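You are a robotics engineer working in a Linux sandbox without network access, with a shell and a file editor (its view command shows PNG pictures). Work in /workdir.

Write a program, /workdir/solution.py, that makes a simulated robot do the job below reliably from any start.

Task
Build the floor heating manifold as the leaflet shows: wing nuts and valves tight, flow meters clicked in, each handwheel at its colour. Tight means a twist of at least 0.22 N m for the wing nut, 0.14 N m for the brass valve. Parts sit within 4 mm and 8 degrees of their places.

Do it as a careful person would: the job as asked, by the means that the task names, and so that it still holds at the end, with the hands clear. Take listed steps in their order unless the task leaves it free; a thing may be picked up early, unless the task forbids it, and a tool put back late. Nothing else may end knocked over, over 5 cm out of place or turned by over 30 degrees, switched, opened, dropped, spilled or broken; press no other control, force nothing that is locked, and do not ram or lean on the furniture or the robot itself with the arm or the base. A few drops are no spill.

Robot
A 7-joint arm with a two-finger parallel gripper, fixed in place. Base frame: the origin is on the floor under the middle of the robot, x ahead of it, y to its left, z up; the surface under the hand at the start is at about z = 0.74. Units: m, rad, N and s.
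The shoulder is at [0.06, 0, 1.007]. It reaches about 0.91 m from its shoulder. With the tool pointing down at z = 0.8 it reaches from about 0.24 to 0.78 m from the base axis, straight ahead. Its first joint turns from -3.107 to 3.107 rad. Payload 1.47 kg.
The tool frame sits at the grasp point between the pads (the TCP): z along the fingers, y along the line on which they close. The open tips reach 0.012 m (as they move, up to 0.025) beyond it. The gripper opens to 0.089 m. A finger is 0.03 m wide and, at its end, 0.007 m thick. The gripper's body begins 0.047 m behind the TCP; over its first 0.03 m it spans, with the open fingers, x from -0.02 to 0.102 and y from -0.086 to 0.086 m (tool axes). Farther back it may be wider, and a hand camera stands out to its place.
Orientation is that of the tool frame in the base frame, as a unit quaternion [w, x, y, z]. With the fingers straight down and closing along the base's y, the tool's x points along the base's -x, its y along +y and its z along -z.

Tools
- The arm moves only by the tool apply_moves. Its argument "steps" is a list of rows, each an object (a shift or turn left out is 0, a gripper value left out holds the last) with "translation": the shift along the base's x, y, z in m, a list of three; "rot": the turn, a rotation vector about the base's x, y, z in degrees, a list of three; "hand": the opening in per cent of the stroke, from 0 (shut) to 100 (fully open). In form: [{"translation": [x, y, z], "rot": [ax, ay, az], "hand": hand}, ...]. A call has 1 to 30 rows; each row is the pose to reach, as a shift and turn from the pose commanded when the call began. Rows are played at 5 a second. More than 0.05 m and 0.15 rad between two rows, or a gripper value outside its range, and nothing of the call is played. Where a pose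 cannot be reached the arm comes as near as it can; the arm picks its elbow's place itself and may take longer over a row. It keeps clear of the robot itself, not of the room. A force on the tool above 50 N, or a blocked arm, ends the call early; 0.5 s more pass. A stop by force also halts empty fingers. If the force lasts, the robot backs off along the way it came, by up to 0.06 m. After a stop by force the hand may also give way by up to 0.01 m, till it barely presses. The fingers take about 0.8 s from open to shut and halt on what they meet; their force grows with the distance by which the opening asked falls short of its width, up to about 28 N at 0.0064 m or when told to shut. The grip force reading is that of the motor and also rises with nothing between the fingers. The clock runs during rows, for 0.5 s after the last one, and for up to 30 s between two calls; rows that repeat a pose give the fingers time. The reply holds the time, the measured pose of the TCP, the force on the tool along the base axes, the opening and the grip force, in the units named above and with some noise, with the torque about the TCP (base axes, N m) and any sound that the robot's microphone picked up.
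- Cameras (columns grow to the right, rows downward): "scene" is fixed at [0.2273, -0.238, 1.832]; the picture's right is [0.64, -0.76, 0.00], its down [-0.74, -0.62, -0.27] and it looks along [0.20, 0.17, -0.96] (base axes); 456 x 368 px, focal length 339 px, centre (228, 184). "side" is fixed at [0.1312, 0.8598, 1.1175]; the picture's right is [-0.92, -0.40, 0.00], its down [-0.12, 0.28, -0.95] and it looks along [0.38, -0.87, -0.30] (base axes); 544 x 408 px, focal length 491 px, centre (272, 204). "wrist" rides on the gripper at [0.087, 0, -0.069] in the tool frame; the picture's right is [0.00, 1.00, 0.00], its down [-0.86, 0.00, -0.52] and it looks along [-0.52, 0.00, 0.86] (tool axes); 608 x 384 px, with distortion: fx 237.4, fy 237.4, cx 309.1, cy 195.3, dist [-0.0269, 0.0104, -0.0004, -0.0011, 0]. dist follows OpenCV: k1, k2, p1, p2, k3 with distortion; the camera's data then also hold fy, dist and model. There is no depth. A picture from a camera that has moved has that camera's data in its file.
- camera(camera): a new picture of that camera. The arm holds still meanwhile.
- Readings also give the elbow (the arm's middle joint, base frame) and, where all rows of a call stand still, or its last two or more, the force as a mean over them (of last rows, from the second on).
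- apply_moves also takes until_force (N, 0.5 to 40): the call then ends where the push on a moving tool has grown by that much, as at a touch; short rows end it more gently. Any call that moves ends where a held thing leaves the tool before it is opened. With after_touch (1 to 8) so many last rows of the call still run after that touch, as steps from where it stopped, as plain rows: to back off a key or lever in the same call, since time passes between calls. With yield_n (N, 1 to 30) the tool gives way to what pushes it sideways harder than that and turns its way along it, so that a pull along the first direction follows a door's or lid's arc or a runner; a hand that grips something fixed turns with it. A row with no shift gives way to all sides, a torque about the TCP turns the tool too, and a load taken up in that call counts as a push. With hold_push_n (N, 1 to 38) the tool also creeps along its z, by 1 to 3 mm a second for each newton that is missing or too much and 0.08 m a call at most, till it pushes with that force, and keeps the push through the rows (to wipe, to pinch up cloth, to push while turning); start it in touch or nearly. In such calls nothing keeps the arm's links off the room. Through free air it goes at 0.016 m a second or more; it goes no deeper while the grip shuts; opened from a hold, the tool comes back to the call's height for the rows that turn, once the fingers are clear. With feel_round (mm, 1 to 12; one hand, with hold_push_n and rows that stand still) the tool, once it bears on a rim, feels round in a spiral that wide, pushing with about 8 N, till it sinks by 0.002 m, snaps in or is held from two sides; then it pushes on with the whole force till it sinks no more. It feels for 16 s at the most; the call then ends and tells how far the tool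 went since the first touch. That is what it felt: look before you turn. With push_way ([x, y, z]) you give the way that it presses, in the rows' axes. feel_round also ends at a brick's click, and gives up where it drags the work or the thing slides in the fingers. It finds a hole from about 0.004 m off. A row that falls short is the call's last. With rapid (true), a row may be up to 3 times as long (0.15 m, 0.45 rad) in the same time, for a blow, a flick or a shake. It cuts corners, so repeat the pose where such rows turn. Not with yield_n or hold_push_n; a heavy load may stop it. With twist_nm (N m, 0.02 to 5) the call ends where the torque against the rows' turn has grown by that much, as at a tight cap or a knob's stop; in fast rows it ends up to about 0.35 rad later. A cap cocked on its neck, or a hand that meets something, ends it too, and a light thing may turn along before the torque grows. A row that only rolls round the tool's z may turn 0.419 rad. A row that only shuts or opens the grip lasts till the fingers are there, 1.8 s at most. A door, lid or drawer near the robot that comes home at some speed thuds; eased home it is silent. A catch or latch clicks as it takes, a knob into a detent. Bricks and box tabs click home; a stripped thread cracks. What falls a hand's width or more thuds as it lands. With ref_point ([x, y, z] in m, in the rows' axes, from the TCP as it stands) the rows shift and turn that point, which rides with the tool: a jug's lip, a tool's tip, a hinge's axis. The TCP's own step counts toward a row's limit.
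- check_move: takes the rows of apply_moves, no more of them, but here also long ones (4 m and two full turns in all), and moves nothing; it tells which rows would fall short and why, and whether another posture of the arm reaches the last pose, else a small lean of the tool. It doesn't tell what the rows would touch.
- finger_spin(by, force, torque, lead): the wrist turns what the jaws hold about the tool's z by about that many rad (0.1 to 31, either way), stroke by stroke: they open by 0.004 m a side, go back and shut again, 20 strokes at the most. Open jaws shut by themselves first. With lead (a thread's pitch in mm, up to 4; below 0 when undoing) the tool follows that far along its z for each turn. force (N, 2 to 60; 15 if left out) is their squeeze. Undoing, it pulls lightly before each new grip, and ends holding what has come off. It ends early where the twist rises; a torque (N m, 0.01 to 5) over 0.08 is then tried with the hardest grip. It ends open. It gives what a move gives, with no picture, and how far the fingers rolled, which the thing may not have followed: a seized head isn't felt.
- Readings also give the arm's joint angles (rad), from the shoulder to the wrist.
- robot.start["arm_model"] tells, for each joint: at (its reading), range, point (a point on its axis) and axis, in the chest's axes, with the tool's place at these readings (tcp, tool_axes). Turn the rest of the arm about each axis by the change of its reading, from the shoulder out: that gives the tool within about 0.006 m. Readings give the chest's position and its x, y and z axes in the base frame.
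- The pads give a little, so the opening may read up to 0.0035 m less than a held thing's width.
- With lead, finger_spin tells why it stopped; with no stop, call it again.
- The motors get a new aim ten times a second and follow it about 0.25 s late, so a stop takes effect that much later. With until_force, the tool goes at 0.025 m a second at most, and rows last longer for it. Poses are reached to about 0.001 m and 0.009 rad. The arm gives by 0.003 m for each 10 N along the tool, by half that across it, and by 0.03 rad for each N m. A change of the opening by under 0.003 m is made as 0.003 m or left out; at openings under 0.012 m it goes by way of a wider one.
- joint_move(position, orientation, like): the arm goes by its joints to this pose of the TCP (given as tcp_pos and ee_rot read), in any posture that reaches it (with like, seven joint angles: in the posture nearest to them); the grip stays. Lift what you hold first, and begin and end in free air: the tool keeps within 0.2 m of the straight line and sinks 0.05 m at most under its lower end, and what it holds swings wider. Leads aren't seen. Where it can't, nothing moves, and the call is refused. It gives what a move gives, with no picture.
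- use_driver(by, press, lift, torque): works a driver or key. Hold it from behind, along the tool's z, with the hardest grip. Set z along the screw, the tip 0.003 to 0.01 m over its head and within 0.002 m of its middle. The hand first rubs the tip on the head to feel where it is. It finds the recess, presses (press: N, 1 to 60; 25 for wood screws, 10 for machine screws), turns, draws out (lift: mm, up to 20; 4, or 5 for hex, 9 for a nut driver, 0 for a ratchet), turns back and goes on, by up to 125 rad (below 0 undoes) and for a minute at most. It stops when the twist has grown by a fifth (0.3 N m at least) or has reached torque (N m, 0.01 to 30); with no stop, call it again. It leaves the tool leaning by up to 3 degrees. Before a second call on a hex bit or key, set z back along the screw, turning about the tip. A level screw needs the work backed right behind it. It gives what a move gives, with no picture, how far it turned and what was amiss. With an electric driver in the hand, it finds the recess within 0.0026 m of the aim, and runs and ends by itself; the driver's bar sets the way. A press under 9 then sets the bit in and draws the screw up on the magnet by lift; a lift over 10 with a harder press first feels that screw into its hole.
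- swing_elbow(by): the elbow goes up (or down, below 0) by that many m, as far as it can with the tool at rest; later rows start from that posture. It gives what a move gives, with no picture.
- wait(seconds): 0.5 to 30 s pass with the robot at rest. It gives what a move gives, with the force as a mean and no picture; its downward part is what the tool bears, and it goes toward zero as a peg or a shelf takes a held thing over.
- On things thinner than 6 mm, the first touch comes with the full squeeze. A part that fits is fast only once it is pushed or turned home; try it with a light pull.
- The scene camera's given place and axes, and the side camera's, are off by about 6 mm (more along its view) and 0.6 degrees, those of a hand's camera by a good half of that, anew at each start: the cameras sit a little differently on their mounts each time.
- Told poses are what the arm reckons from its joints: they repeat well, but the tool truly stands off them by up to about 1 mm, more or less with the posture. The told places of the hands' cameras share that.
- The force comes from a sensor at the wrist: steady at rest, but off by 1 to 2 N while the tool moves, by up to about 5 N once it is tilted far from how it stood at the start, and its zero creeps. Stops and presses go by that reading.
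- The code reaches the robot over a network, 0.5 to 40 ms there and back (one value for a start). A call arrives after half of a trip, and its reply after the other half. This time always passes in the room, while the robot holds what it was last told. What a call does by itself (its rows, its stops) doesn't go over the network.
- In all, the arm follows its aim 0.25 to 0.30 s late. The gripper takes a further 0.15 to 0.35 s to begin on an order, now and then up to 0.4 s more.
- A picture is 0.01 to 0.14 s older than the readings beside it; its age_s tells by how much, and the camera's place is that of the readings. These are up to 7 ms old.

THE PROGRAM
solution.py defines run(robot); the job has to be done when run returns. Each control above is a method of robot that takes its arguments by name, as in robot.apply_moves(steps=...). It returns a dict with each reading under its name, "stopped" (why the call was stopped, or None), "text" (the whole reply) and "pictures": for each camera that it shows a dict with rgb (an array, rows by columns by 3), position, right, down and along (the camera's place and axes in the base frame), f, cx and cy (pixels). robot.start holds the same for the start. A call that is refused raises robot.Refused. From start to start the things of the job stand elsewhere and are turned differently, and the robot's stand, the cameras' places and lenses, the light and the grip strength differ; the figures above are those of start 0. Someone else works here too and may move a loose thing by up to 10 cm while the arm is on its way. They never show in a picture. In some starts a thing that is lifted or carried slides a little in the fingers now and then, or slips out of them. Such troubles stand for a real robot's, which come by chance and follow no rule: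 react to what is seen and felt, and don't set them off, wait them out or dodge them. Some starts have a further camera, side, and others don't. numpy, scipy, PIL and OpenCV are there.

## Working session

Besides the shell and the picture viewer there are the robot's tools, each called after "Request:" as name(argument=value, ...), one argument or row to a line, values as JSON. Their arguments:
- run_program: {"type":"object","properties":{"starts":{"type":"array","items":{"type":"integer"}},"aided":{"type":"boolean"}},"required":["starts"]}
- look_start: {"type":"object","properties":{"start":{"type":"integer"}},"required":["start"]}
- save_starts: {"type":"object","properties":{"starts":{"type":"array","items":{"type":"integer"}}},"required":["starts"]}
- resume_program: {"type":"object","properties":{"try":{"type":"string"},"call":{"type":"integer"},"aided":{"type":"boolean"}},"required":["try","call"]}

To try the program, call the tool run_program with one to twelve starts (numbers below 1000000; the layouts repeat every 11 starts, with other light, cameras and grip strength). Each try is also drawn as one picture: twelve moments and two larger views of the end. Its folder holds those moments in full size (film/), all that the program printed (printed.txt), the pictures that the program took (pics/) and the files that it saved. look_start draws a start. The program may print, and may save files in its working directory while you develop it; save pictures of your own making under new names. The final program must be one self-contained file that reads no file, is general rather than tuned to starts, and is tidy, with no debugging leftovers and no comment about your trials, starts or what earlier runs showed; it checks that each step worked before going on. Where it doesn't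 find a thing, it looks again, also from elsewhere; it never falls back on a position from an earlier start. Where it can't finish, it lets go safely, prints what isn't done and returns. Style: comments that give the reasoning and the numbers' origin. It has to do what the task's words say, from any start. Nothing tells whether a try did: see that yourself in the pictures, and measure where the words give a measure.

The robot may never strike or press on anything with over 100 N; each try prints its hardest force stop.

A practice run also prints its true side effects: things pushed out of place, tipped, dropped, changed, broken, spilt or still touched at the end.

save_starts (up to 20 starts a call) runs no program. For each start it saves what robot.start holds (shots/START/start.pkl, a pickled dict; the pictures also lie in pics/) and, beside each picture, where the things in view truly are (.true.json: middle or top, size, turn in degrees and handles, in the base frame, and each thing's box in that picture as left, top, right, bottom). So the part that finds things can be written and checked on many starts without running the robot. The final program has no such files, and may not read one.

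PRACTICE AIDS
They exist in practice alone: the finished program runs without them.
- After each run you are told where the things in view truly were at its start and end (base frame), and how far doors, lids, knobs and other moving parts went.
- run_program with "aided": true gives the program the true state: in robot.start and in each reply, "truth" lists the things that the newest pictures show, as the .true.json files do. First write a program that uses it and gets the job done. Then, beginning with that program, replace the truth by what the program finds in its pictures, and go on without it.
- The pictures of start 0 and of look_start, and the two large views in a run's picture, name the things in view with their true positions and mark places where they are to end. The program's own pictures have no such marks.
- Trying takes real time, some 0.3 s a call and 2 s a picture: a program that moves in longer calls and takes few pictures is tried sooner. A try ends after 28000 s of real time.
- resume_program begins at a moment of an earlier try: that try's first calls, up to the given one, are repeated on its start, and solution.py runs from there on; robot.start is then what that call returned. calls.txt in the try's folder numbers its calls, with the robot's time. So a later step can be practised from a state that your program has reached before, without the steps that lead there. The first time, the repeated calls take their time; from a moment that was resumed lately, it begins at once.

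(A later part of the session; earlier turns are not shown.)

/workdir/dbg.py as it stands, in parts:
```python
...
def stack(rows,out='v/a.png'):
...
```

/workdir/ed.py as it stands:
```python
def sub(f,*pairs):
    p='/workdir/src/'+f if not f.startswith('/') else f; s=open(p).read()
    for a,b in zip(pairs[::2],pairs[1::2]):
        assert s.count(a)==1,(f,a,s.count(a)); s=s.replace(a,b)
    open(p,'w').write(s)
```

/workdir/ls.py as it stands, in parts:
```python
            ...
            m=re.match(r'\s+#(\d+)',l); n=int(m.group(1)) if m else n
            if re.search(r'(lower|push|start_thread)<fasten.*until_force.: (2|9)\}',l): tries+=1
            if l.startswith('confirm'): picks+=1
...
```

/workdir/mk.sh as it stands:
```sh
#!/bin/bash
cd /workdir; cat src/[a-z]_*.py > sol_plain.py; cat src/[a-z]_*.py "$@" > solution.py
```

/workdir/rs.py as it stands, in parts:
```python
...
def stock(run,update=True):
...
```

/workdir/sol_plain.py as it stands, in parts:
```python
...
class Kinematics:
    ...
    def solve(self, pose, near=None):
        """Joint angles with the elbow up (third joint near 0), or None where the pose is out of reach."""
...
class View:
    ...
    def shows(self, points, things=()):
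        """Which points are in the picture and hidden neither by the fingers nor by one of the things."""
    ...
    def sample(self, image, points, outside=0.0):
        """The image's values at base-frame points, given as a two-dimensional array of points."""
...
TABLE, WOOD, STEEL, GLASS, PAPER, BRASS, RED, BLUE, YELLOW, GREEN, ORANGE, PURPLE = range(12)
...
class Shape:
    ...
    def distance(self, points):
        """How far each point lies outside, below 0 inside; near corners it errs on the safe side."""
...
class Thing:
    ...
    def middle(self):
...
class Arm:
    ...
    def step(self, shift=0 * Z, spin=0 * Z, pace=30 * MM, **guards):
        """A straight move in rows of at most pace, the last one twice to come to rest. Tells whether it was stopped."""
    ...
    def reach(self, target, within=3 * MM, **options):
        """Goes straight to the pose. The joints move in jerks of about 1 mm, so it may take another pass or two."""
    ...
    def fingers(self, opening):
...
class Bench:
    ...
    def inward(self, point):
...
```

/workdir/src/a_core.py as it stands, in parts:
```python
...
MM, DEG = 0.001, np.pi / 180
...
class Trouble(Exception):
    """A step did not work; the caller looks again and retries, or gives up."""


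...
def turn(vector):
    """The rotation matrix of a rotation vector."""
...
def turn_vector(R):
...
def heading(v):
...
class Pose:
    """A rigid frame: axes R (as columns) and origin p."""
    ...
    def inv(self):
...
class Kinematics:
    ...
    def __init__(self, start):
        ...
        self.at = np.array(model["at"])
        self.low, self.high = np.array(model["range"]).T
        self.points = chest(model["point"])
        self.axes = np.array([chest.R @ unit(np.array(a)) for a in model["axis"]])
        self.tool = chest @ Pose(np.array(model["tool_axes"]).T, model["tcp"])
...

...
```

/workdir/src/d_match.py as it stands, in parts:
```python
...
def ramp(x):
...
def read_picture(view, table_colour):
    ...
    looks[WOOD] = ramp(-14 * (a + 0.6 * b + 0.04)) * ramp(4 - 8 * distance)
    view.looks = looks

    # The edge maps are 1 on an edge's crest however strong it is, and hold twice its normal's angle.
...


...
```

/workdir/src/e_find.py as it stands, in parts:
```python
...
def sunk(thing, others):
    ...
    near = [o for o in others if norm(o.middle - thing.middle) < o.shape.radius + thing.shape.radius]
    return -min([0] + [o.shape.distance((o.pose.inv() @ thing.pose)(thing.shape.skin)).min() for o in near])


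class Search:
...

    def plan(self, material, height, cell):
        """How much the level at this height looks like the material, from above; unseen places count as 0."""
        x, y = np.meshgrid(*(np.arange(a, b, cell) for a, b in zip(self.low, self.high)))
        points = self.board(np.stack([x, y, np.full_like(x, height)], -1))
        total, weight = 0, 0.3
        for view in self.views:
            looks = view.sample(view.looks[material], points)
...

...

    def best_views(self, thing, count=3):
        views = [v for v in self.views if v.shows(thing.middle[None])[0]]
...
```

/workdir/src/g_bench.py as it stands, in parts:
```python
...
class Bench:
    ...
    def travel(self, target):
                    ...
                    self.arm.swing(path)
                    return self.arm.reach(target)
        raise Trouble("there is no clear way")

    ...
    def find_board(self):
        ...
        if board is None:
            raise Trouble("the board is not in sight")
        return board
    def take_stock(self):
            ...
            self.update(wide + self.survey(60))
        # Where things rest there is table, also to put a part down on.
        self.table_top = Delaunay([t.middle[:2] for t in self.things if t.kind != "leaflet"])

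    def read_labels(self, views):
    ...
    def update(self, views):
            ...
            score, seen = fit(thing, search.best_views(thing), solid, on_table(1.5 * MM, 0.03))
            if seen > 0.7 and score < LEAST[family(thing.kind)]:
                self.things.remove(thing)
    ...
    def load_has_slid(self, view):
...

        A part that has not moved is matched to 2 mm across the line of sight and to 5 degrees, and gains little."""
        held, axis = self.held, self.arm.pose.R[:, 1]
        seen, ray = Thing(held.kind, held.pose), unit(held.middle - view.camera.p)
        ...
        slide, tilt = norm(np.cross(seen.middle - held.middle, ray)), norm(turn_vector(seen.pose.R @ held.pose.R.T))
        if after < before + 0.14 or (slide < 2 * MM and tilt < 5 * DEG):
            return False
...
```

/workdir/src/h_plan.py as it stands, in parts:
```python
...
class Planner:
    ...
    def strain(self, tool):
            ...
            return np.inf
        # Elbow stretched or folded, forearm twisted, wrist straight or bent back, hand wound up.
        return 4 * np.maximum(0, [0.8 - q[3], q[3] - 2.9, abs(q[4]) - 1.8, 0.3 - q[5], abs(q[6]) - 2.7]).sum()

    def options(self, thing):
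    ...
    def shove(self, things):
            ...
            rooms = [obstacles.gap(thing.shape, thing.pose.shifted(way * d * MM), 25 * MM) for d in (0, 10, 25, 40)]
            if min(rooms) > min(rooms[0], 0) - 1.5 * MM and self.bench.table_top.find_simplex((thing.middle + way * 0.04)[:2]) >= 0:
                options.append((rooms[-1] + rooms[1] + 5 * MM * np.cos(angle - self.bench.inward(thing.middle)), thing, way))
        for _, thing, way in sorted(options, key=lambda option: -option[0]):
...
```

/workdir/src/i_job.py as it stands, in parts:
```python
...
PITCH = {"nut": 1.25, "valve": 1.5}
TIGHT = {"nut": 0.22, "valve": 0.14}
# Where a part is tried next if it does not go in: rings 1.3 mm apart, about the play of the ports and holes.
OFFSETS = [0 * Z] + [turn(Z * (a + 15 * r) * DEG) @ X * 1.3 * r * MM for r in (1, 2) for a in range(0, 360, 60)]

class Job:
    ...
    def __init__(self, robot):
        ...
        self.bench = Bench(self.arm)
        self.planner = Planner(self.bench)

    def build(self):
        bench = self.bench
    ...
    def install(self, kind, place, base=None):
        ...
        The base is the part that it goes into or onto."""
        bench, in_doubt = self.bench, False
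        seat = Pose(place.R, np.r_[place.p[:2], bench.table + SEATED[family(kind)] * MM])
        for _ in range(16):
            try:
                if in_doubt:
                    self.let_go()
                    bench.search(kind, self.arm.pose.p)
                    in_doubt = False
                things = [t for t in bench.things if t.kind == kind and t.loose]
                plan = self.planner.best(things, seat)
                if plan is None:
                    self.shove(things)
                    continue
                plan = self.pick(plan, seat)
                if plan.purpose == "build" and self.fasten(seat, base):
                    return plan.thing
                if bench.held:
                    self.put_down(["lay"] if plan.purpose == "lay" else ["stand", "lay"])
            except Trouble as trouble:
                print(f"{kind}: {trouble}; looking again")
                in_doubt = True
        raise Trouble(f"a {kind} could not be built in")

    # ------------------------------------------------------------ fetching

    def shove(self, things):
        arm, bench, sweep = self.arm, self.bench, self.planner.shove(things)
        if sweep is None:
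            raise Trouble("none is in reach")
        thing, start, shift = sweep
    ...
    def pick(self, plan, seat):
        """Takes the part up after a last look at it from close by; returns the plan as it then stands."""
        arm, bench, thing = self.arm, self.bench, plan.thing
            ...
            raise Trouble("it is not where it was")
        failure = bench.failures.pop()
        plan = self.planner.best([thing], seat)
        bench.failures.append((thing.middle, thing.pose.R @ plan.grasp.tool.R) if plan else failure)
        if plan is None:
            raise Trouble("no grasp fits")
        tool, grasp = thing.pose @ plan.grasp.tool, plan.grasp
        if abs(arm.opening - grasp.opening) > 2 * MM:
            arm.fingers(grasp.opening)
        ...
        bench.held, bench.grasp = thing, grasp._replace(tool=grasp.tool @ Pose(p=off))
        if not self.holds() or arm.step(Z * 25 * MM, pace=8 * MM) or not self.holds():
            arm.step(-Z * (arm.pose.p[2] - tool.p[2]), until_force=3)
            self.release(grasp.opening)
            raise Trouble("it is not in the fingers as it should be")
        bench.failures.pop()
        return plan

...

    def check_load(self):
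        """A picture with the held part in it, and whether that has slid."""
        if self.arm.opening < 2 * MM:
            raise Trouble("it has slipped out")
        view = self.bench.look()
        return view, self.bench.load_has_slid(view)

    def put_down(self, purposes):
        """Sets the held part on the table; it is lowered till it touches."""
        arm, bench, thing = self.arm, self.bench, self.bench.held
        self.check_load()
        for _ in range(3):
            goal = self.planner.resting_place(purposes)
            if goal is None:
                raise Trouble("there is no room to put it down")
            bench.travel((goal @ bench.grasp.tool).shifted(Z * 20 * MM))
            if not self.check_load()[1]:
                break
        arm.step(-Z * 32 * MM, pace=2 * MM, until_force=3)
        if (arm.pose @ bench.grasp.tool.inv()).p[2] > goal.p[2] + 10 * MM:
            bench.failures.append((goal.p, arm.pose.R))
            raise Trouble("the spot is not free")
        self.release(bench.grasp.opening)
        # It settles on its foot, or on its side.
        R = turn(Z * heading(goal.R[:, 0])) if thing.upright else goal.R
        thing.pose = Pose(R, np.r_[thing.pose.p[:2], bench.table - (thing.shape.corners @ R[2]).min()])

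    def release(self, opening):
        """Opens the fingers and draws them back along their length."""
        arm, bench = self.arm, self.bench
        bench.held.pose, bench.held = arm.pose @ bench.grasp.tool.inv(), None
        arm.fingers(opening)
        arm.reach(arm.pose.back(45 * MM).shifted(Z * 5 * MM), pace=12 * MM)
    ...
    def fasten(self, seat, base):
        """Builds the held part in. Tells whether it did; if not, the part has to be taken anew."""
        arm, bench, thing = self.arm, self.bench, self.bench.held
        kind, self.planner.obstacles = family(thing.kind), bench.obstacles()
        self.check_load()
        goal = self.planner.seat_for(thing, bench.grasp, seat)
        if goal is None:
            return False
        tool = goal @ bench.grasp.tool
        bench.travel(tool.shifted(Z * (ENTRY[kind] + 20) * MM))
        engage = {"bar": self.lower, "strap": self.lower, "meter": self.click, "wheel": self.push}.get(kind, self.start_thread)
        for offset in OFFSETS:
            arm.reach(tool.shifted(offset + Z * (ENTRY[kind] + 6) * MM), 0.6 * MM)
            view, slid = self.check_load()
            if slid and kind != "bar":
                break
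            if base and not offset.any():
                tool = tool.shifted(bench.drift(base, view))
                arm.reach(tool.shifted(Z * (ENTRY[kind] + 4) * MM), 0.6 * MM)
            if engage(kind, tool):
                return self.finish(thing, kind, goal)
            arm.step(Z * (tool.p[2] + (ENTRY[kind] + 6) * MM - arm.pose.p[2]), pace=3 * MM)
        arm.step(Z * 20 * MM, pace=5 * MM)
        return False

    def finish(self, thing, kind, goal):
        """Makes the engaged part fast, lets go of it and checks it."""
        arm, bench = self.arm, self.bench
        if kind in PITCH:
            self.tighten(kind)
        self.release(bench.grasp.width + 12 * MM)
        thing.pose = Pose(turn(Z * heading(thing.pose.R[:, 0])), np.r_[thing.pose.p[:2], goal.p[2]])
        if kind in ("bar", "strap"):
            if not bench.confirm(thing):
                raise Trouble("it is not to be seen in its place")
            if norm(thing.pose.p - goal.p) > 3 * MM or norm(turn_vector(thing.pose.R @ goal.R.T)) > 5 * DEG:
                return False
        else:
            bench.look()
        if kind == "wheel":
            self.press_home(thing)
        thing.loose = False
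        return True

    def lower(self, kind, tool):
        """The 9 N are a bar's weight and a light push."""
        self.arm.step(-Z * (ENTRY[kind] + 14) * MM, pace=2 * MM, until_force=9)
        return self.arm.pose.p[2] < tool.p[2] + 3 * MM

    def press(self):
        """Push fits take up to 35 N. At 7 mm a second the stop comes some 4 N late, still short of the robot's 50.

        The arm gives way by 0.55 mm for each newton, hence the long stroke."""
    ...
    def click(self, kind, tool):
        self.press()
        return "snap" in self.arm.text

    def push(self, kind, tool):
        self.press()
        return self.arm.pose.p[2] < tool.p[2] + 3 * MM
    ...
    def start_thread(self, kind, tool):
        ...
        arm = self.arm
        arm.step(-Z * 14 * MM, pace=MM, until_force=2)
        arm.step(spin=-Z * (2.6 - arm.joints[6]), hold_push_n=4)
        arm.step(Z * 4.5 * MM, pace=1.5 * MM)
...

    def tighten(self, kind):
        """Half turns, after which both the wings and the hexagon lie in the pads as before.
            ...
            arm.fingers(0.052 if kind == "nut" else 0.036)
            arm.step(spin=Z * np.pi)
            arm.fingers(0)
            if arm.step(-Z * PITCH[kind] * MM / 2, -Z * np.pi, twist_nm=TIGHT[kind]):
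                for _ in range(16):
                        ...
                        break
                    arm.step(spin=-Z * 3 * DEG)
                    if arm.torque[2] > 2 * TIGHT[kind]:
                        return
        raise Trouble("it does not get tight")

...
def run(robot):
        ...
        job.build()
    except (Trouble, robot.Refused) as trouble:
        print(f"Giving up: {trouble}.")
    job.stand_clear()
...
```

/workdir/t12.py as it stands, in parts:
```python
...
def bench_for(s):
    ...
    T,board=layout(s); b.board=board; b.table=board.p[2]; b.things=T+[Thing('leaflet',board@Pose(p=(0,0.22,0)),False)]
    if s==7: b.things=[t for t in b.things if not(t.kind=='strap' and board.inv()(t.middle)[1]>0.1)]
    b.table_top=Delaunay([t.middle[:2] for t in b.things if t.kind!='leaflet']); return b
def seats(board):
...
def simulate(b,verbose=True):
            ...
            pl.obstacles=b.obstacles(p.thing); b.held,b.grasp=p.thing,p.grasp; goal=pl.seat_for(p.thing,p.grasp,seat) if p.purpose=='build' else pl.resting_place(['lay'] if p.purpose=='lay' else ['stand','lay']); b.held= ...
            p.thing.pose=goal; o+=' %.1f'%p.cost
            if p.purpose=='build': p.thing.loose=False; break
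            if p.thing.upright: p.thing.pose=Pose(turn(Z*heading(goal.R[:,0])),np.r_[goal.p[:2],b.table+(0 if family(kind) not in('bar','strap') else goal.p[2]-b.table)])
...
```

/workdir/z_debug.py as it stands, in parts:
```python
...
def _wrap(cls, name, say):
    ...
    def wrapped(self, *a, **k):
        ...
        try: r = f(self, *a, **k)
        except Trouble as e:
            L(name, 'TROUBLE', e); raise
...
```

```bash
cd /workdir && grep -h -o 'heard: [a-z ]*' runs/019*/log.txt | sort | uniq -c; cat > /tmp/e1.py <<'EOF'
from ed import sub
sub('a_core.py',
'''        self.low, self.high = np.array(model["range"]).T
''','''        self.low, self.high = np.array(model["range"]).T
        self.low[0], self.high[0] = -1.85, 1.85  # from 1.9 rad on, the robot blocks the arm as too near its body
''',
'''    """A step did not work; the caller looks again and retries, or gives up."""
''','''    """A step did not work; the caller looks again and retries."""


class Hopeless(Exception):
    """The job cannot go on."""
''')
sub('e_find.py',
'''    return -min([0] + [o.shape.distance((o.pose.inv() @ thing.pose)(thing.shape.skin)).min() for o in near])
''','''    points = np.vstack([thing.shape.skin] + [hull.points.mean(0) for hull in thing.shape.hulls])
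    return -min([0] + [o.shape.distance((o.pose.inv() @ thing.pose)(points)).min() for o in near])
''')
sub('g_bench.py',
'''            if seen > 0.7 and score < LEAST[family(thing.kind)]:''','''            if seen > 0.7 and score < 0.6 * LEAST[family(thing.kind)]:''',
'''                    return self.arm.reach(target)
''','''                    return self.arm.reach(target, pace=15 * MM)
''',
'''        A part that has not moved is matched to 2 mm across the line of sight and to 5 degrees, and gains little."""''',
'''        A part that has not moved is matched to 2 mm across the line of sight and to 5 degrees, and gains little.
        Strap and bars are too featureless along their length for this, and are never turned over anyway."""''',
'''        if after < before + 0.14 or''','''        if held.shape.radius > 50 * MM or after < before + 0.16 or''',
'''            raise Trouble("the board is not in sight")''','''            raise Hopeless("the board is not in sight")''')
sub('h_plan.py',
'''        # Elbow stretched or folded, forearm twisted, wrist straight or bent back, hand wound up.
        return 4 * np.maximum(0, [0.8 - q[3], q[3] - 2.9, abs(q[4]) - 1.8, 0.3 - q[5], abs(q[6]) - 2.7]).sum()
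''','''        # Arm swung far round, elbow stretched or folded, forearm twisted, wrist straight or bent back, hand wound up.
        excess = [abs(q[0]) - 1.55, 0.8 - q[3], q[3] - 2.9, abs(q[4]) - 1.8, 0.3 - q[5], abs(q[6]) - 2.7]
        return 4 * np.maximum(0, excess).sum()
''')
sub('i_job.py',
'''        bench, in_doubt = self.bench, False
        seat = Pose(place.R, np.r_[place.p[:2], bench.table + SEATED[family(kind)] * MM])
        for _ in range(16):
            try:
                if in_doubt:
                    self.let_go()
                    bench.search(kind, self.arm.pose.p)
                    in_doubt = False
                things = [t for t in bench.things if t.kind == kind and t.loose]
                plan = self.planner.best(things, seat)
                if plan is None:
                    self.shove(things)
                    continue
                plan = self.pick(plan, seat)
                if plan.purpose == "build" and self.fasten(seat, base):
                    return plan.thing
                if bench.held:
                    self.put_down(["lay"] if plan.purpose == "lay" else ["stand", "lay"])
            except Trouble as trouble:
                print(f"{kind}: {trouble}; looking again")
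                in_doubt = True
        raise Trouble(f"a {kind} could not be built in")
''','''        bench, in_doubt = self.bench, False
        seat = Pose(place.R, np.r_[place.p[:2], bench.table + SEATED[family(kind)] * MM])
        for _ in range(20):
            try:
                if in_doubt:
                    self.let_go()
                    bench.search(kind, self.arm.pose.p)
                    in_doubt = False
                things = [t for t in bench.things if t.kind == kind and t.loose]
                self.advance(things, seat, base)
            except Trouble as trouble:
                print(f"{kind}: {trouble}; looking again")
                in_doubt = True
            for thing in things:
                if not thing.loose:
                    return thing
        raise Hopeless(f"a {kind} could not be built in")

    def advance(self, things, seat, base):
        """Takes the most convenient of these parts one move nearer to the seat."""
        plan = self.planner.best(things, seat)
        if plan is None:
            return self.shove(things)
        plan = self.pick(plan, seat)
        if plan and plan.purpose == "build":
            self.fasten(seat, base)
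        if self.bench.held:
            self.put_down(["lay"] if plan.purpose == "lay" else ["stand", "lay"])
''',
'''        self.planner = Planner(self.bench)
''','''        self.planner = Planner(self.bench)
        self.taken_from = None  # the held part's pose before it was lifted
''',
'''returns the plan as it then stands."""''','''returns the plan as it then stands, if any."""''',
'''        failure = bench.failures.pop()
        plan = self.planner.best([thing], seat)
        bench.failures.append((thing.middle, thing.pose.R @ plan.grasp.tool.R) if plan else failure)
        if plan is None:
            raise Trouble("no grasp fits")
        tool, grasp = thing.pose @ plan.grasp.tool, plan.grasp
''','''        bench.failures.pop()
        plan = self.planner.best([thing], seat)
        if plan is None:
            return None
        tool, grasp, self.taken_from = thing.pose @ plan.grasp.tool, plan.grasp, thing.pose
        bench.failures.append((thing.middle, tool.R))
''',
'''        if not self.holds() or arm.step(Z * 25 * MM, pace=8 * MM) or not self.holds():
            arm.step(-Z * (arm.pose.p[2] - tool.p[2]), until_force=3)
            self.release(grasp.opening)
            raise Trouble("it is not in the fingers as it should be")
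''','''        if not self.holds() or arm.step(Z * 25 * MM, pace=8 * MM) or not self.holds():
            if arm.opening > 2 * MM:
                arm.step(Z * (tool.p[2] - arm.pose.p[2]), pace=2 * MM, until_force=3)
                self.release(grasp.opening)
            raise Trouble("it is not in the fingers as it should be")
''',
'''    def check_load(self):
        """A picture with the held part in it, and whether that has slid."""
        if self.arm.opening < 2 * MM:
            raise Trouble("it has slipped out")
        view = self.bench.look()
        return view, self.bench.load_has_slid(view)

''','',
'''        self.check_load()
        for _ in range(3):
            goal = self.planner.resting_place(purposes)
            if goal is None:
                raise Trouble("there is no room to put it down")
            bench.travel((goal @ bench.grasp.tool).shifted(Z * 20 * MM))
            if not self.check_load()[1]:
                break
        arm.step(-Z * 32 * MM, pace=2 * MM, until_force=3)
        if (arm.pose @ bench.grasp.tool.inv()).p[2] > goal.p[2] + 10 * MM:
''','''        bench.load_has_slid(bench.look())
        for _ in range(3):
            goal = self.planner.resting_place(purposes) or self.taken_from
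            bench.travel((goal @ bench.grasp.tool).shifted(Z * 28 * MM))
            if arm.opening < 2 * MM:
                raise Trouble("it has slipped out")
            if not bench.load_has_slid(bench.look()):
                break
        arm.step(-Z * 40 * MM, pace=2 * MM, until_force=3)
        # A part slides by up to 6 mm in the fingers; a touch much earlier than that is on something else.
        if self.holds() and (arm.pose @ bench.grasp.tool.inv()).p[2] > goal.p[2] + 14 * MM:
''',
'''        """Builds the held part in. Tells whether it did; if not, the part has to be taken anew."""
        arm, bench, thing = self.arm, self.bench, self.bench.held
        kind, self.planner.obstacles = family(thing.kind), bench.obstacles()
        self.check_load()
        goal = self.planner.seat_for(thing, bench.grasp, seat)
        if goal is None:
            return False
        tool = goal @ bench.grasp.tool
        bench.travel(tool.shifted(Z * (ENTRY[kind] + 20) * MM))
''','''        """Builds the held part in; if it does not go, it is still in the hand afterwards.

        It may have slid down in the fingers on the way, so its height is felt rather than reckoned."""
        arm, bench, thing = self.arm, self.bench, self.bench.held
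        kind, self.planner.obstacles = family(thing.kind), bench.obstacles()
        goal = self.planner.seat_for(thing, bench.grasp, seat)
        if goal is None:
            return
        tool, above = goal @ bench.grasp.tool, Z * (ENTRY[kind] + 9) * MM
        bench.travel(tool.shifted(above + Z * 12 * MM))
        if base:
            arm.reach(tool.shifted(above), MM)
            tool = tool.shifted(bench.drift(base, bench.look()))
''',
'''            arm.reach(tool.shifted(offset + Z * (ENTRY[kind] + 6) * MM), 0.6 * MM)
            view, slid = self.check_load()
            if slid and kind != "bar":
                break
            if base and not offset.any():
                tool = tool.shifted(bench.drift(base, view))
                arm.reach(tool.shifted(Z * (ENTRY[kind] + 4) * MM), 0.6 * MM)
            if engage(kind, tool):
                return self.finish(thing, kind, goal)
            arm.step(Z * (tool.p[2] + (ENTRY[kind] + 6) * MM - arm.pose.p[2]), pace=3 * MM)
        arm.step(Z * 20 * MM, pace=5 * MM)
        return False

    def finish(self, thing, kind, goal):
        """Makes the engaged part fast, lets go of it and checks it."""
        arm, bench = self.arm, self.bench
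        if kind in PITCH:
            self.tighten(kind)
        self.release(bench.grasp.width + 12 * MM)
        thing.pose = Pose(turn(Z * heading(thing.pose.R[:, 0])), np.r_[thing.pose.p[:2], goal.p[2]])
        if kind in ("bar", "strap"):
            if not bench.confirm(thing):
                raise Trouble("it is not to be seen in its place")
            if norm(thing.pose.p - goal.p) > 3 * MM or norm(turn_vector(thing.pose.R @ goal.R.T)) > 5 * DEG:
                return False
        else:
            bench.look()
        if kind == "wheel":
            self.press_home(thing)
        thing.loose = False
        return True

    def lower(self, kind, tool):
        """The 9 N are a bar's weight and a light push."""
        self.arm.step(-Z * (ENTRY[kind] + 14) * MM, pace=2 * MM, until_force=9)
        return self.arm.pose.p[2] < tool.p[2] + 3 * MM

    def press(self):
        """Push fits take up to 35 N. At 7 mm a second the stop comes some 4 N late, still short of the robot's 50.

        The arm gives way by 0.55 mm for each newton, hence the long stroke."""
        self.arm.step(-Z * 16 * MM, pace=MM, until_force=2)
        self.arm.step(-Z * 40 * MM, pace=1.4 * MM, until_force=36)

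    def click(self, kind, tool):
        self.press()
        return "snap" in self.arm.text

    def push(self, kind, tool):
        self.press()
        return self.arm.pose.p[2] < tool.p[2] + 3 * MM
''','''            if not self.holds():
                raise Trouble("it is not in the fingers as it should be")
            arm.reach(tool.shifted(offset + above), 0.6 * MM)
            if engage(kind, tool):
                return self.finish(thing, kind, goal, tool)
            arm.step(Z * ((tool.p + above)[2] - arm.pose.p[2]), pace=3 * MM)
        arm.step(Z * 20 * MM, pace=5 * MM)

    def finish(self, thing, kind, goal, tool):
        """Makes the engaged part fast and lets go of it. It stays loose until it is known to sit right."""
        arm, bench = self.arm, self.bench
        if kind in PITCH:
            self.tighten(kind, tool)
        thing.loose = kind in ("bar", "strap", "wheel")
        yaw = heading((arm.pose @ bench.grasp.tool.inv()).R[:, 0])
        self.release(bench.grasp.width + 12 * MM, Pose(turn(Z * yaw), goal.p))
        if kind == "wheel":
            self.press_home(thing)
        elif thing.loose:
            if not bench.confirm(thing):
                raise Trouble("it is not to be seen in its place")
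            # The task allows 4 mm and 8 degrees; the picture is good to 1 mm and 1 degree.
            thing.loose = norm(thing.pose.p - goal.p) > 3 * MM or norm(turn_vector(thing.pose.R @ goal.R.T)) > 5 * DEG

    def press(self, force, height):
        """Pushes down with this force on what should stop the hand at this height; then takes the load off.

        The arm gives way by 0.55 mm for each newton. At 7 mm a second the stop comes some 4 N late."""
        arm = self.arm
        arm.step(Z * (height - 2 * MM - arm.pose.p[2]), pace=1.4 * MM, until_force=2)
        aim = height - (4 + 0.6 * force) * MM
        stopped, text = arm.step(Z * (aim - arm.pose.p[2]), pace=1.4 * MM, until_force=force), arm.text
        if not stopped:
            arm.step(Z * (arm.pose.p[2] - aim))
        return text

    def lower(self, kind, tool):
        """The 9 N are a bar's weight and a light push; a wheel is pushed as hard as the pads can be trusted to hold."""
        self.press(18 if kind == "wheel" else 9, tool.p[2])
        return self.arm.pose.p[2] < tool.p[2] + (ENTRY[kind] - 3.5) * MM

    def click(self, kind, tool):
        return "snap" in self.press(FIRM, tool.p[2])
''',
'''"meter": self.click, "wheel": self.push}''','''"wheel": self.lower, "meter": self.click}''',
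'''        self.press()
        off = arm.pose.p[2] - top.p[2]
        arm.reach(top.back(30 * MM))
        if abs(off) > 2 * MM:
''','''        self.press(FIRM, top.p[2])
        wheel.loose = abs(arm.pose.p[2] - top.p[2]) > 2.5 * MM
        arm.reach(top.back(30 * MM))
        if wheel.loose:
''',
'''TIGHT = {"nut": 0.22, "valve": 0.14}
''','''TIGHT = {"nut": 0.22, "valve": 0.14}
FIRM = 36  # N: push fits take up to 35, and the robot stops at 50
''',
'''        arm.step(-Z * 14 * MM, pace=MM, until_force=2)
''','''        arm.step(-Z * 17 * MM, pace=MM, until_force=2)
''',
'''    def tighten(self, kind):''','''    def tighten(self, kind, tool):''',
'''            arm.step(spin=Z * np.pi)
            arm.fingers(0)
''','''            too_high = arm.pose.p[2] - tool.p[2] - (ENTRY[kind] - 1) * MM  # the part had slid down in the fingers
            if too_high > MM:
                arm.step(-Z * too_high, pace=2 * MM, until_force=5)
            arm.step(spin=Z * np.pi)
            arm.fingers(0)
''',
'''                for _ in range(16):''','''                for _ in range(24):''',
'''-Z * 3 * DEG''','''-Z * 2 * DEG''',
'''        raise Trouble("it does not get tight")''','''        raise Hopeless(f"a {kind} does not get tight")''',
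'''        self.release(bench.grasp.opening)
        # It settles on its foot, or on its side.
        R = turn(Z * heading(goal.R[:, 0])) if thing.upright else goal.R
        thing.pose = Pose(R, np.r_[thing.pose.p[:2], bench.table - (thing.shape.corners @ R[2]).min()])

    def release(self, opening):
        """Opens the fingers and draws them back along their length."""
        arm, bench = self.arm, self.bench
        bench.held.pose, bench.held = arm.pose @ bench.grasp.tool.inv(), None
''','''        # What leans a little settles on its foot.
        thing.pose = arm.pose @ bench.grasp.tool.inv()
        R = turn(Z * heading(goal.R[:, 0])) if thing.upright else goal.R
        drop = (thing.shape.corners @ R[2]).min() - (thing.shape.corners @ goal.R[2]).min()
        self.release(bench.grasp.opening, Pose(R, np.r_[thing.pose.p[:2], goal.p[2] - drop]))

    def release(self, opening, pose=None):
        """Opens the fingers and draws them back along their length. The pose is the one that the part then takes."""
        arm, bench = self.arm, self.bench
        bench.held.pose, bench.held = pose or arm.pose @ bench.grasp.tool.inv(), None
''',
'''        except Trouble as trouble:
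            print(f"The hand is not''','''        except (Trouble, self.arm.robot.Refused) as trouble:
            print(f"The hand is not''',
'''    except (Trouble, robot.Refused) as trouble:
        print(f"Giving''','''    except (Trouble, Hopeless, robot.Refused) as trouble:
        print(f"Giving''')
EOF
PYTHONPATH=. python3 /tmp/e1.py; sed -i "s/(lower|push|start_thread)<fasten.\*until_force.: (2|9)/(press<lower|press<click|start_thread<fasten).*until_force.: 2/" ls.py; sed -i 's/except Trouble as e:/except (Trouble, Hopeless) as e:/' z_debug.py; ./mk.sh z_debug.py; export OMP_NUM_THREADS=1 OPENBLAS_NUM_THREADS=1; python3 t12.py 2>&1 | sed 's/; yello.*//; s/red b.*nut: \S* \S* *; nut/nut/' | cut -c1-260; python3 rs.py 019_start102 019_start103 | cut -c1-60
```

```text
     14 heard: snap
     12 heard: snap 
0 14s nut: 24.2 13.1 0.1; meter: 0.0; meter: 11.9 0.0; meter: 12.8 0.0; meter: 22.7 11.8 0.0; valve: 0.5; valve: 0.5; valve: 20.1 12.2 0.0; valve: 22.2 12.2 0.0
1 91s red b: 2.4; blue : 0.1; strap: 0.2; strap: 0.2; nut: 23.3 23.3 23.4 23.4 23.4; nut: 23.4 23.4 23.4 23.4 23.4; meter: 0.0; meter: 12.3 0.0; meter: 20.0 13.2 0.0; meter: 22.1 11.9 0.0; valve: 0.5; valve: 0.5; valve: 14.9 0.1; valve: shove(-44,h17) 14.7 0.0
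2 110s red b: 1.7; blue : 0.1; strap: 0.1; strap: 0.2; nut: 23.3 23.4 23.4 23.4 23.4; nut: 23.4 23.4 23.4 23.4 23.4; meter: 11.0 0.0; meter: 12.4 0.0; meter: 21.6 20.5 20.5 20.5 20.5; meter: 20.5 20.5 20.5 20.5 20.5; valve: 0.5; valve: 13.3 0.1; valve: 21.9 20
3 37s nut: 13.1 0.2; meter: 0.0; meter: 22.1 12.1 0.0; meter: shove(-119,h13) 22.4 12.1 0.0; meter: shove(-104,h2) 23.5 11.9 0.0; valve: 0.5; valve: 0.5; valve: 0.5; valve: 20.3 15.7 0.0
5 28s nut: 15.3 0.2; meter: 2.2; meter: 10.9 0.0; meter: 21.4 11.8 1.4; meter: shove(120,h17) 12.0 1.4; valve: 0.5; valve: 12.3 0.1; valve: 12.9 0.1; valve: 20.9 12.2 0.1
4 68s red b: 0.1; blue : 0.1; strap: 0.1; strap: 0.2; nut: 13.0 10.1 0.1; nut: 13.2 10.1 0.1; meter: 0.0; meter: 0.0; meter: 11.9 0.0; meter: 12.3 0.0; valve: 21.1 12.1 0.1; valve: 23.4 12.2 0.1; valve: shove(-74,h17) 13.7 0.0; valve: shove(-104,h17) 20.0 15.3
6 55s nut: 13.1 0.1; meter: 0.0; meter: 12.0 0.0; meter: 12.4 0.0; meter: 21.3 14.0 0.0; valve: 0.5; valve: 20.5 20.0 20.0 20.0 20.0; valve: 20.0 20.0 20.0 20.0 20.0; valve: 20.0 20.0 20.0 20.0 20.0
8 48s red b: 0.2; blue : 0.0; strap: 0.2; strap: 0.2; nut: 23.2 23.2 15.3 0.1; nut: 23.4 23.4 23.4 23.4 23.4; meter: 0.0; meter: 11.7 10.1 10.1 10.1 10.1; meter: 10.1 10.1 10.1 10.1 10.1; meter: 10.1 10.1 10.1 10.1 10.1; valve: 0.5; valve: 12.8 0.1; valve: 13.
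7 82s red b: 0.3; blue : 0.1; strap: 3.6; strap: FAIL; nut: 23.3 23.3 23.4 23.4 23.4; nut: 23.4 23.4 23.4 23.4 23.4; meter: 11.7 0.0; meter: 12.0 0.0; meter: 12.1 0.0; meter: 20.1 12.0 0.0; valve: 0.5; valve: 0.5; valve: 20.5 12.2 0.0; valve: 21.7 12.2 0.0
9 85s red b: 1.5; blue : 0.1; strap: 0.1; strap: 0.2; nut: 23.4 23.3 23.4 23.4 23.4; nut: 23.4 23.4 23.4 23.4 23.4; meter: 0.0; meter: 12.2 0.0; meter: 15.5 0.0; meter: 20.2 14.2 0.0; valve: 0.5; valve: 13.7 0.1; valve: 20.0 16.2 0.0; valve: 20.2 13.7 0.1
10 81s red b: 0.5; blue : 0.1; strap: 0.1; strap: 0.2; nut: 23.3 23.3 23.4 23.4 23.4; nut: 23.4 23.4 23.4 23.4 23.4; meter: 12.0 0.0; meter: 15.7 0.0; meter: 20.2 12.9 0.0; meter: 20.4 12.9 0.0; valve: 0.5; valve: 0.5; valve: 0.5; valve: 14.2 0.1
019_start102 {} leaflet 26,367 0.64; rack 319,54 1.03; red b
019_start103 {} leaflet 68,392 0.66; rack 320,54 0.99; red b
```

```bash
cd /workdir && grep -n "def spot_for" -A 24 src/h_plan.py && python3 -c "import sol_plain" && wc -l solution.py
```

```text
152:    def spot_for(self, thing, grasp, attitude):
153-        """A pose on the bare table, at an easy reach and with as much room round it as can be had."""
154-        bench, shoulder = self.bench, self.kinematics.points[0]
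155-        spots = bench.board(np.array(list(product(np.arange(-0.6, 0.65, 0.025), np.arange(-0.3, 0.3, 0.025), [0]))))
156-        spots = spots[bench.table_top.find_simplex(spots[:, :2]) >= 0]
157-        taken = np.vstack([self.obstacles.points[::5]] + [place for place, _ in bench.failures])
158-        free = cKDTree(taken[:, :2]).query(spots[:, :2])[0] - thing.shape.radius
159-        worth = np.minimum(free, 0.08) - 0.3 * np.abs(norm((spots - shoulder)[:, :2], axis=1) - 0.53)
160-        order = [k for k in np.argsort(-worth) if free[k] > 15 * MM][:24:3]
161-        # The yaw is that of the camera, for a lying part in the grasp that is to stand it up.
162-        # With the camera looking across the arm, the wrist stays high even where the hand lies low.
163-        lies = attitude.R[2, 2] < 0.5
164-        camera = attitude.R[:, 2] if lies else (attitude @ grasp.tool).R[:, 0]
165-        yaws = np.array([90, -90, 60, -60, 120, -120, 30, -30, 0]) * DEG
166-        for spot, yaw in chain(product(spots[order], yaws[:6]), product(spots[order], yaws[6:])):
167-            goal = Pose(turn(Z * (bench.inward(spot) + yaw - heading(-camera))), spot) @ attitude
168-            tools = [goal @ grasp.tool, (goal @ grasp.tool).back(HOVER).shifted(Z * 0.03)]
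169-            tools += [Pose(tool_axes(bench.inward(spot) + yaw, 20 * DEG), spot + Z * 25 * MM)] * int(lies)
170-            if all(self.strain(tool) < 0.5 and self.fits(tool, grasp.opening, 10 * MM) for tool in tools):
171-                return goal
172-        return None
173-
174-    def resting_place(self, purposes):
175-        """Where and how the held part can be put down, by the first of these purposes that its grasp allows."""
176-        bench, thing = self.bench, self.bench.held
1639 solution.py
```

```bash
cd /workdir && cat > /tmp/e1.py <<'EOF'
from ed import sub
sub('h_plan.py',
'''        worth = np.minimum(free, 0.08) - 0.3 * np.abs(norm((spots - shoulder)[:, :2], axis=1) - 0.53)
        order = [k for k in np.argsort(-worth) if free[k] > 15 * MM][:24:3]
''','''        reach, swing = norm((spots - shoulder)[:, :2], axis=1), np.abs(heading((spots - shoulder).T))
        worth = np.minimum(free, 0.07) - 0.3 * np.abs(reach - 0.53) - 0.08 * np.maximum(0, swing - 1.1)
        chosen = []
        for k in np.argsort(-worth):
            if len(chosen) < 12 and free[k] > 15 * MM and all(norm(spots[k] - spot) > 45 * MM for spot in chosen):
                chosen.append(spots[k])
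''',
'''product(spots[order], yaws[:6]), product(spots[order], yaws[6:])''','''product(chosen, yaws[:6]), product(chosen, yaws[6:])''',
'''self.strain(tool) < 0.5 and self.fits(tool, grasp.opening, 10 * MM)''','''self.strain(tool) < 0.7 and self.fits(tool, grasp.opening, 10 * MM)''')
sub('/workdir/t12.py',"            p.thing.pose=goal; o+=' %.1f'%p.cost\n","            p.thing.pose=goal; o+=' %.1f'%p.cost+('@%d,%d'%tuple(b.board.inv()(goal.p)[:2]*100) if p.purpose=='stand' else '')\n",
"    if s==7: b.things=[t for t in b.things if not(t.kind=='strap' and board.inv()(t.middle)[1]>0.1)]\n","")
EOF
PYTHONPATH=. python3 /tmp/e1.py; ./mk.sh z_debug.py; export OMP_NUM_THREADS=1 OPENBLAS_NUM_THREADS=1; python3 t12.py > t12.out 2>&1; sed 's/; yello.*//; s/red b.*strap: //; s/ 0\.[0-9]//g; s/meter/m/g; s/valve/v/g; s/nut/n/g' t12.out | cut -c1-230
```

```text
0 9s; n: 13.0@-29,0; n: 24.2 13.1@-29,0; m:; m: 11.9@-29,0; m: 12.8@-29,0; m: 22.7 11.8@-29,0; v:; v:; v: 20.1 12.2@-29,0; v: 22.2 12.2@-29,0
2 71s; n: 23.3 23.4 23.4 23.4 23.4; n: 23.4 23.4 23.4 23.4 23.4; m: 11.0@-37,-2; m: 11.8@-7,-17; m: 17.6@-7,-17; m: 22.1 12.0@-7,-17; v:; v: 13.2@35,-14; v: 21.9 13.7@35,-4; v: shove(45,h13) 14.9@35,-14
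1 83s; n: 23.3 23.3 23.4 23.4 23.4; n: 23.4 23.4 23.4 23.4 23.4; m:; m: 12.9@32,-4; m: 20.0 12.3@-37,2 2.2; m: 22.1 12.3@32,22 10.1@32,-4; v:; v:; v: 14.9@32,-4; v: shove(-44,h17) 20.0 13.7@32,-4
3 28s; n: 13.0@-24,10; n: 13.1@-24,10; m:; m: 22.1 12.1@-24,10; m: shove(-119,h13) 22.4 12.1@-24,10; m: shove(-104,h2) 23.5 11.9@-24,10; v:; v:; v:; v: 20.3 12.2@-24,10
5 19s 11.1@-29,2; n: 13.0@37,-17; n: 15.3@37,-17; m: 2.2; m: 10.9@37,-17; m: 21.4 11.8@37,-17; m: shove(120,h17) 12.0@37,-17; v:; v: 12.3@37,-17; v: 12.9@37,-17; v: 20.9 12.1@37,-17
4 45s; n: 13.0@-22,0; n: 13.2@-22,0; m:; m:; m: 11.9@-22,0; m: 12.3@-22,0; v: 21.1 12.1@-22,0; v: 23.4 12.2@-22,0; v: shove(-74,h17) 12.2@-22,0; v: shove(-104,h17) 12.2@-22,0
6 20s 12.3@-32,-4; n: 12.9@-37,0; n: 13.1@-37,0; m:; m: 11.9@-37,0; m: 11.9@-37,0; m: 21.3 12.8@-37,0; v:; v: 15.2@-37,0; v: 27.2 12.1@-37,0; v: 14.4@-37,0
8 9s; n: 12.9@37,-14; n: 19.2@27,-17; m:; m: 11.7@-27,5; m: 11.8@42,-12; m: 11.9@42,-12; v:; v: 12.8@27,-17; v: 13.8@27,-17; v: 15.0@27,-17
9 12s; n: 13.3@12,-17; n: 13.1@12,-17; m:; m: 11.9@2,-17; m: 14.3@2,-17; m: 20.2 13.8@2,-17; v:; v: 12.2@12,-17; v: 12.6@12,-17; v: 13.4@2,-17
7 61s shove(0,h2) FAIL; n: 23.3 23.3 13.1@30,-17; n: 23.4 23.4 23.4 23.4 23.4; m: 11.7@12,15; m: 13.0@12,15; m: 12.6@12,15; m: 20.1 13.6@12,15; v:; v:; v: 20.5 13.1@12,15; v: 21.7 13.1@12,15
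10 25s; n: 15.4@22,-17; n: 13.4@25,-17; m: 11.8@25,-17; m: 15.7@42,-7; m: 20.2 11.8@25,-17; m: 20.4 11.8@25,-17; v:; v:; v:; v: 14.2@25,-17
```

```bash
cd /workdir && cat > t14.py <<'EOF'
from t12 import *
np.set_printoptions(precision=1,suppress=True)
b=bench_for(int(sys.argv[1])); pl=Planner(b)
S=seats(b.board)
for kind,seat in S[:4]:
    t=[t for t in b.things if t.kind==kind and t.loose][0]; t.pose=seat; t.loose=False
nut=[t for t in b.things if t.kind=='nut'][0]; pl.obstacles=b.obstacles(nut)
for cost,thing,purpose,pinch,R in sorted(pl.options(nut),key=lambda o:o[0]):
    g=list(islice(pl.grasps(thing,pinch,R,purpose),4)) if purpose=='stand' else []
    if g: break
_,grasp,att=min(g,key=lambda g:g[0]); print('slant',np.arccos(-(att@grasp.tool).R[2,2])/DEG,'board',b.board.p,heading(b.board.p-(0.06,0,0)))
for x,y in (-240,-100),(-300,-100),(-240,0),(-300,0),(-370,0),(-240,100),(0,-160),(0,150),(480,-150),(520,0):
    spot=b.board(np.array([x,y,0])*MM); o=[]
    for yaw in -150,-120,-90,-60,-30,0,30,60,90,120,150:
        goal=Pose(turn(Z*(b.inward(spot)+yaw*DEG-heading(-(att@grasp.tool).R[:,0]))),spot)@att; tool=goal@grasp.tool; up=tool.back(HOVER).shifted(Z*.03)
        q=b.kinematics.solve(up); s=max(pl.strain(tool),pl.strain(up))
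        o.append('   -    ' if not np.isfinite(s) else '%.1f%s/%.2f'%(s,' ' if pl.fits(tool,grasp.opening,10*MM) and pl.fits(up,grasp.opening,10*MM) else 'x',q[0]))
    print('%4d %4d'%(x,y),b.table_top.find_simplex(spot[:2])>=0,' '.join(o))
EOF
export OMP_NUM_THREADS=1 OPENBLAS_NUM_THREADS=1; python3 t14.py 1
```

```text
slant 72.00000003627508 board [0.3 0.4 0.7] 1.0536856146310933
-240 -100 False    -        -        -        -        -     7.5x/1.56 2.9x/1.17 0.1x/1.02 0.0x/1.04    -        -    
-300 -100 False    -        -        -        -        -     7.3x/1.63 2.6x/1.30 0.0x/1.14 0.0x/1.15    -        -    
-240    0 True    -        -        -        -     2.9x/1.75 6.6x/1.44 2.5x/1.14 0.0x/0.98 0.0x/0.98    -        -    
-300    0 True    -        -        -        -     2.8 /1.79 6.2x/1.52 2.2x/1.24 0.0x/1.08 1.7x/1.06    -        -    
-370    0 False    -        -        -        -        -     5.9x/1.59 5.2x/1.35 0.0x/1.19    -        -        -    
-240  100 False    -        -        -     0.8 /1.76 1.8x/1.60 5.8x/1.36 5.2x/1.11 0.0x/0.95    -        -        -    
   0 -160 True 1.0x/1.44 0.8x/1.67    -        -        -        -        -     1.2x/0.32 0.7x/0.47 0.6x/0.68 1.0x/0.92
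   0  150 True    -        -     1.4x/1.45 0.0x/1.43 2.2x/1.27 6.3x/0.99 2.2x/0.72 0.0x/0.56 1.4x/0.54    -        -    
 480 -150 False    -     0.0x/0.40 0.0x/0.53 0.4x/0.58 3.0x/0.45    -     3.0 /-0.50 0.4 /-0.63 0.0 /-0.58 0.0 /-0.45    -    
 520    0 False    -        -     0.0x/0.57 0.0x/0.56 2.4x/0.40 6.5x/0.11 2.4 /-0.19 0.0 /-0.35 0.0 /-0.36    -        -    
```

```bash
cd /workdir && cat > /tmp/e1.py <<'EOF'
from ed import sub
sub('d_match.py','''    view.looks = looks
''','''    looks[TABLE] = ramp(3 - 30 * distance)
    view.looks = looks
''')
sub('e_find.py','''    def plan(self, material, height, cell):
        """How much the level at this height looks like the material, from above; unseen places count as 0."""
        x, y = np.meshgrid(*(np.arange(a, b, cell) for a, b in zip(self.low, self.high)))
        points = self.board(np.stack([x, y, np.full_like(x, height)], -1))
        total, weight = 0, 0.3
''','''    def grid(self, height, cell):
        x, y = np.meshgrid(*(np.arange(a, b, cell) for a, b in zip(self.low, self.high)))
        return self.board(np.stack([x, y, np.full_like(x, height)], -1))

    def plan(self, material, height, cell):
        """How much the level at this height looks like the material, from above; unseen places count as 0."""
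        points, total, weight = self.grid(height, cell), 0, 0.3
''',
'''    def best_views(self''','''    def table_top(self):
        """Places, 25 mm apart, that surely are table: between the things, or bare for 50 mm all round."""
        points, bare = self.grid(0, 5 * MM), cv2.blur(self.plan(TABLE, 0, 5 * MM), (21, 21)) > 0.68
        between = Delaunay([t.middle[:2] for t in self.things if t.kind != "leaflet"]).find_simplex(points[..., :2]) >= 0
        return points[::5, ::5][(bare | between)[::5, ::5]]

    def best_views(self''')
sub('g_bench.py','''        # Where things rest there is table, also to put a part down on.
        self.table_top = Delaunay([t.middle[:2] for t in self.things if t.kind != "leaflet"])
''','''        self.table_top = Search(wide, self.board, self.things).table_top()
''')
sub('h_plan.py','''        bench, shoulder = self.bench, self.kinematics.points[0]
        spots = bench.board(np.array(list(product(np.arange(-0.6, 0.65, 0.025), np.arange(-0.3, 0.3, 0.025), [0]))))
        spots = spots[bench.table_top.find_simplex(spots[:, :2]) >= 0]
''','''        bench, shoulder, spots = self.bench, self.kinematics.points[0], self.bench.table_top
''',
'''            if min(rooms) > min(rooms[0], 0) - 1.5 * MM and self.bench.table_top.find_simplex((thing.middle + way * 0.04)[:2]) >= 0:
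''','''            stays_on_table = norm((self.bench.table_top - thing.middle - way * 0.04)[:, :2], axis=1).min() < 25 * MM
            if min(rooms) > min(rooms[0], 0) - 1.5 * MM and stays_on_table:
''')
EOF
PYTHONPATH=. python3 /tmp/e1.py; ./mk.sh z_debug.py; cat > x12.py <<'EOF'
from rs import *
from multiprocessing import Pool
def one(s):
    b,close,wide=stock(f'019_start{s}'); S=Search(wide,b.board,b.things); P=S.grid(0,4*MM)
    tot=sum(v.sample(v.rgb,P)*v.shows(P.reshape(-1,3)).reshape(P.shape[:2])[...,None] for v in wide); n=sum(v.shows(P.reshape(-1,3)).reshape(P.shape[:2]) for v in wide)
    im=np.ascontiguousarray((tot/np.maximum(n,1)[...,None])[...,::-1].astype('u1'))
    for p in b.board.inv()(b.table_top): cv2.circle(im,tuple(((p[:2]-S.low)/4/MM).astype(int)),1,(0,255,0),-1)
    pickle.dump((b.board.R,b.board.p,b.table_top,[(t.kind,t.pose.R,t.pose.p,t.loose) for t in b.things]),open(f'/workdir/v/stock{s%11}.pkl','wb'))
    return im[::-1]
with Pool(2) as p: ims=p.map(one,range(100,111))
stack([ims[i:i+4] for i in (0,4,8)])
EOF
export OMP_NUM_THREADS=1 OPENBLAS_NUM_THREADS=1; python3 x12.py
```

```text
(no output)
```

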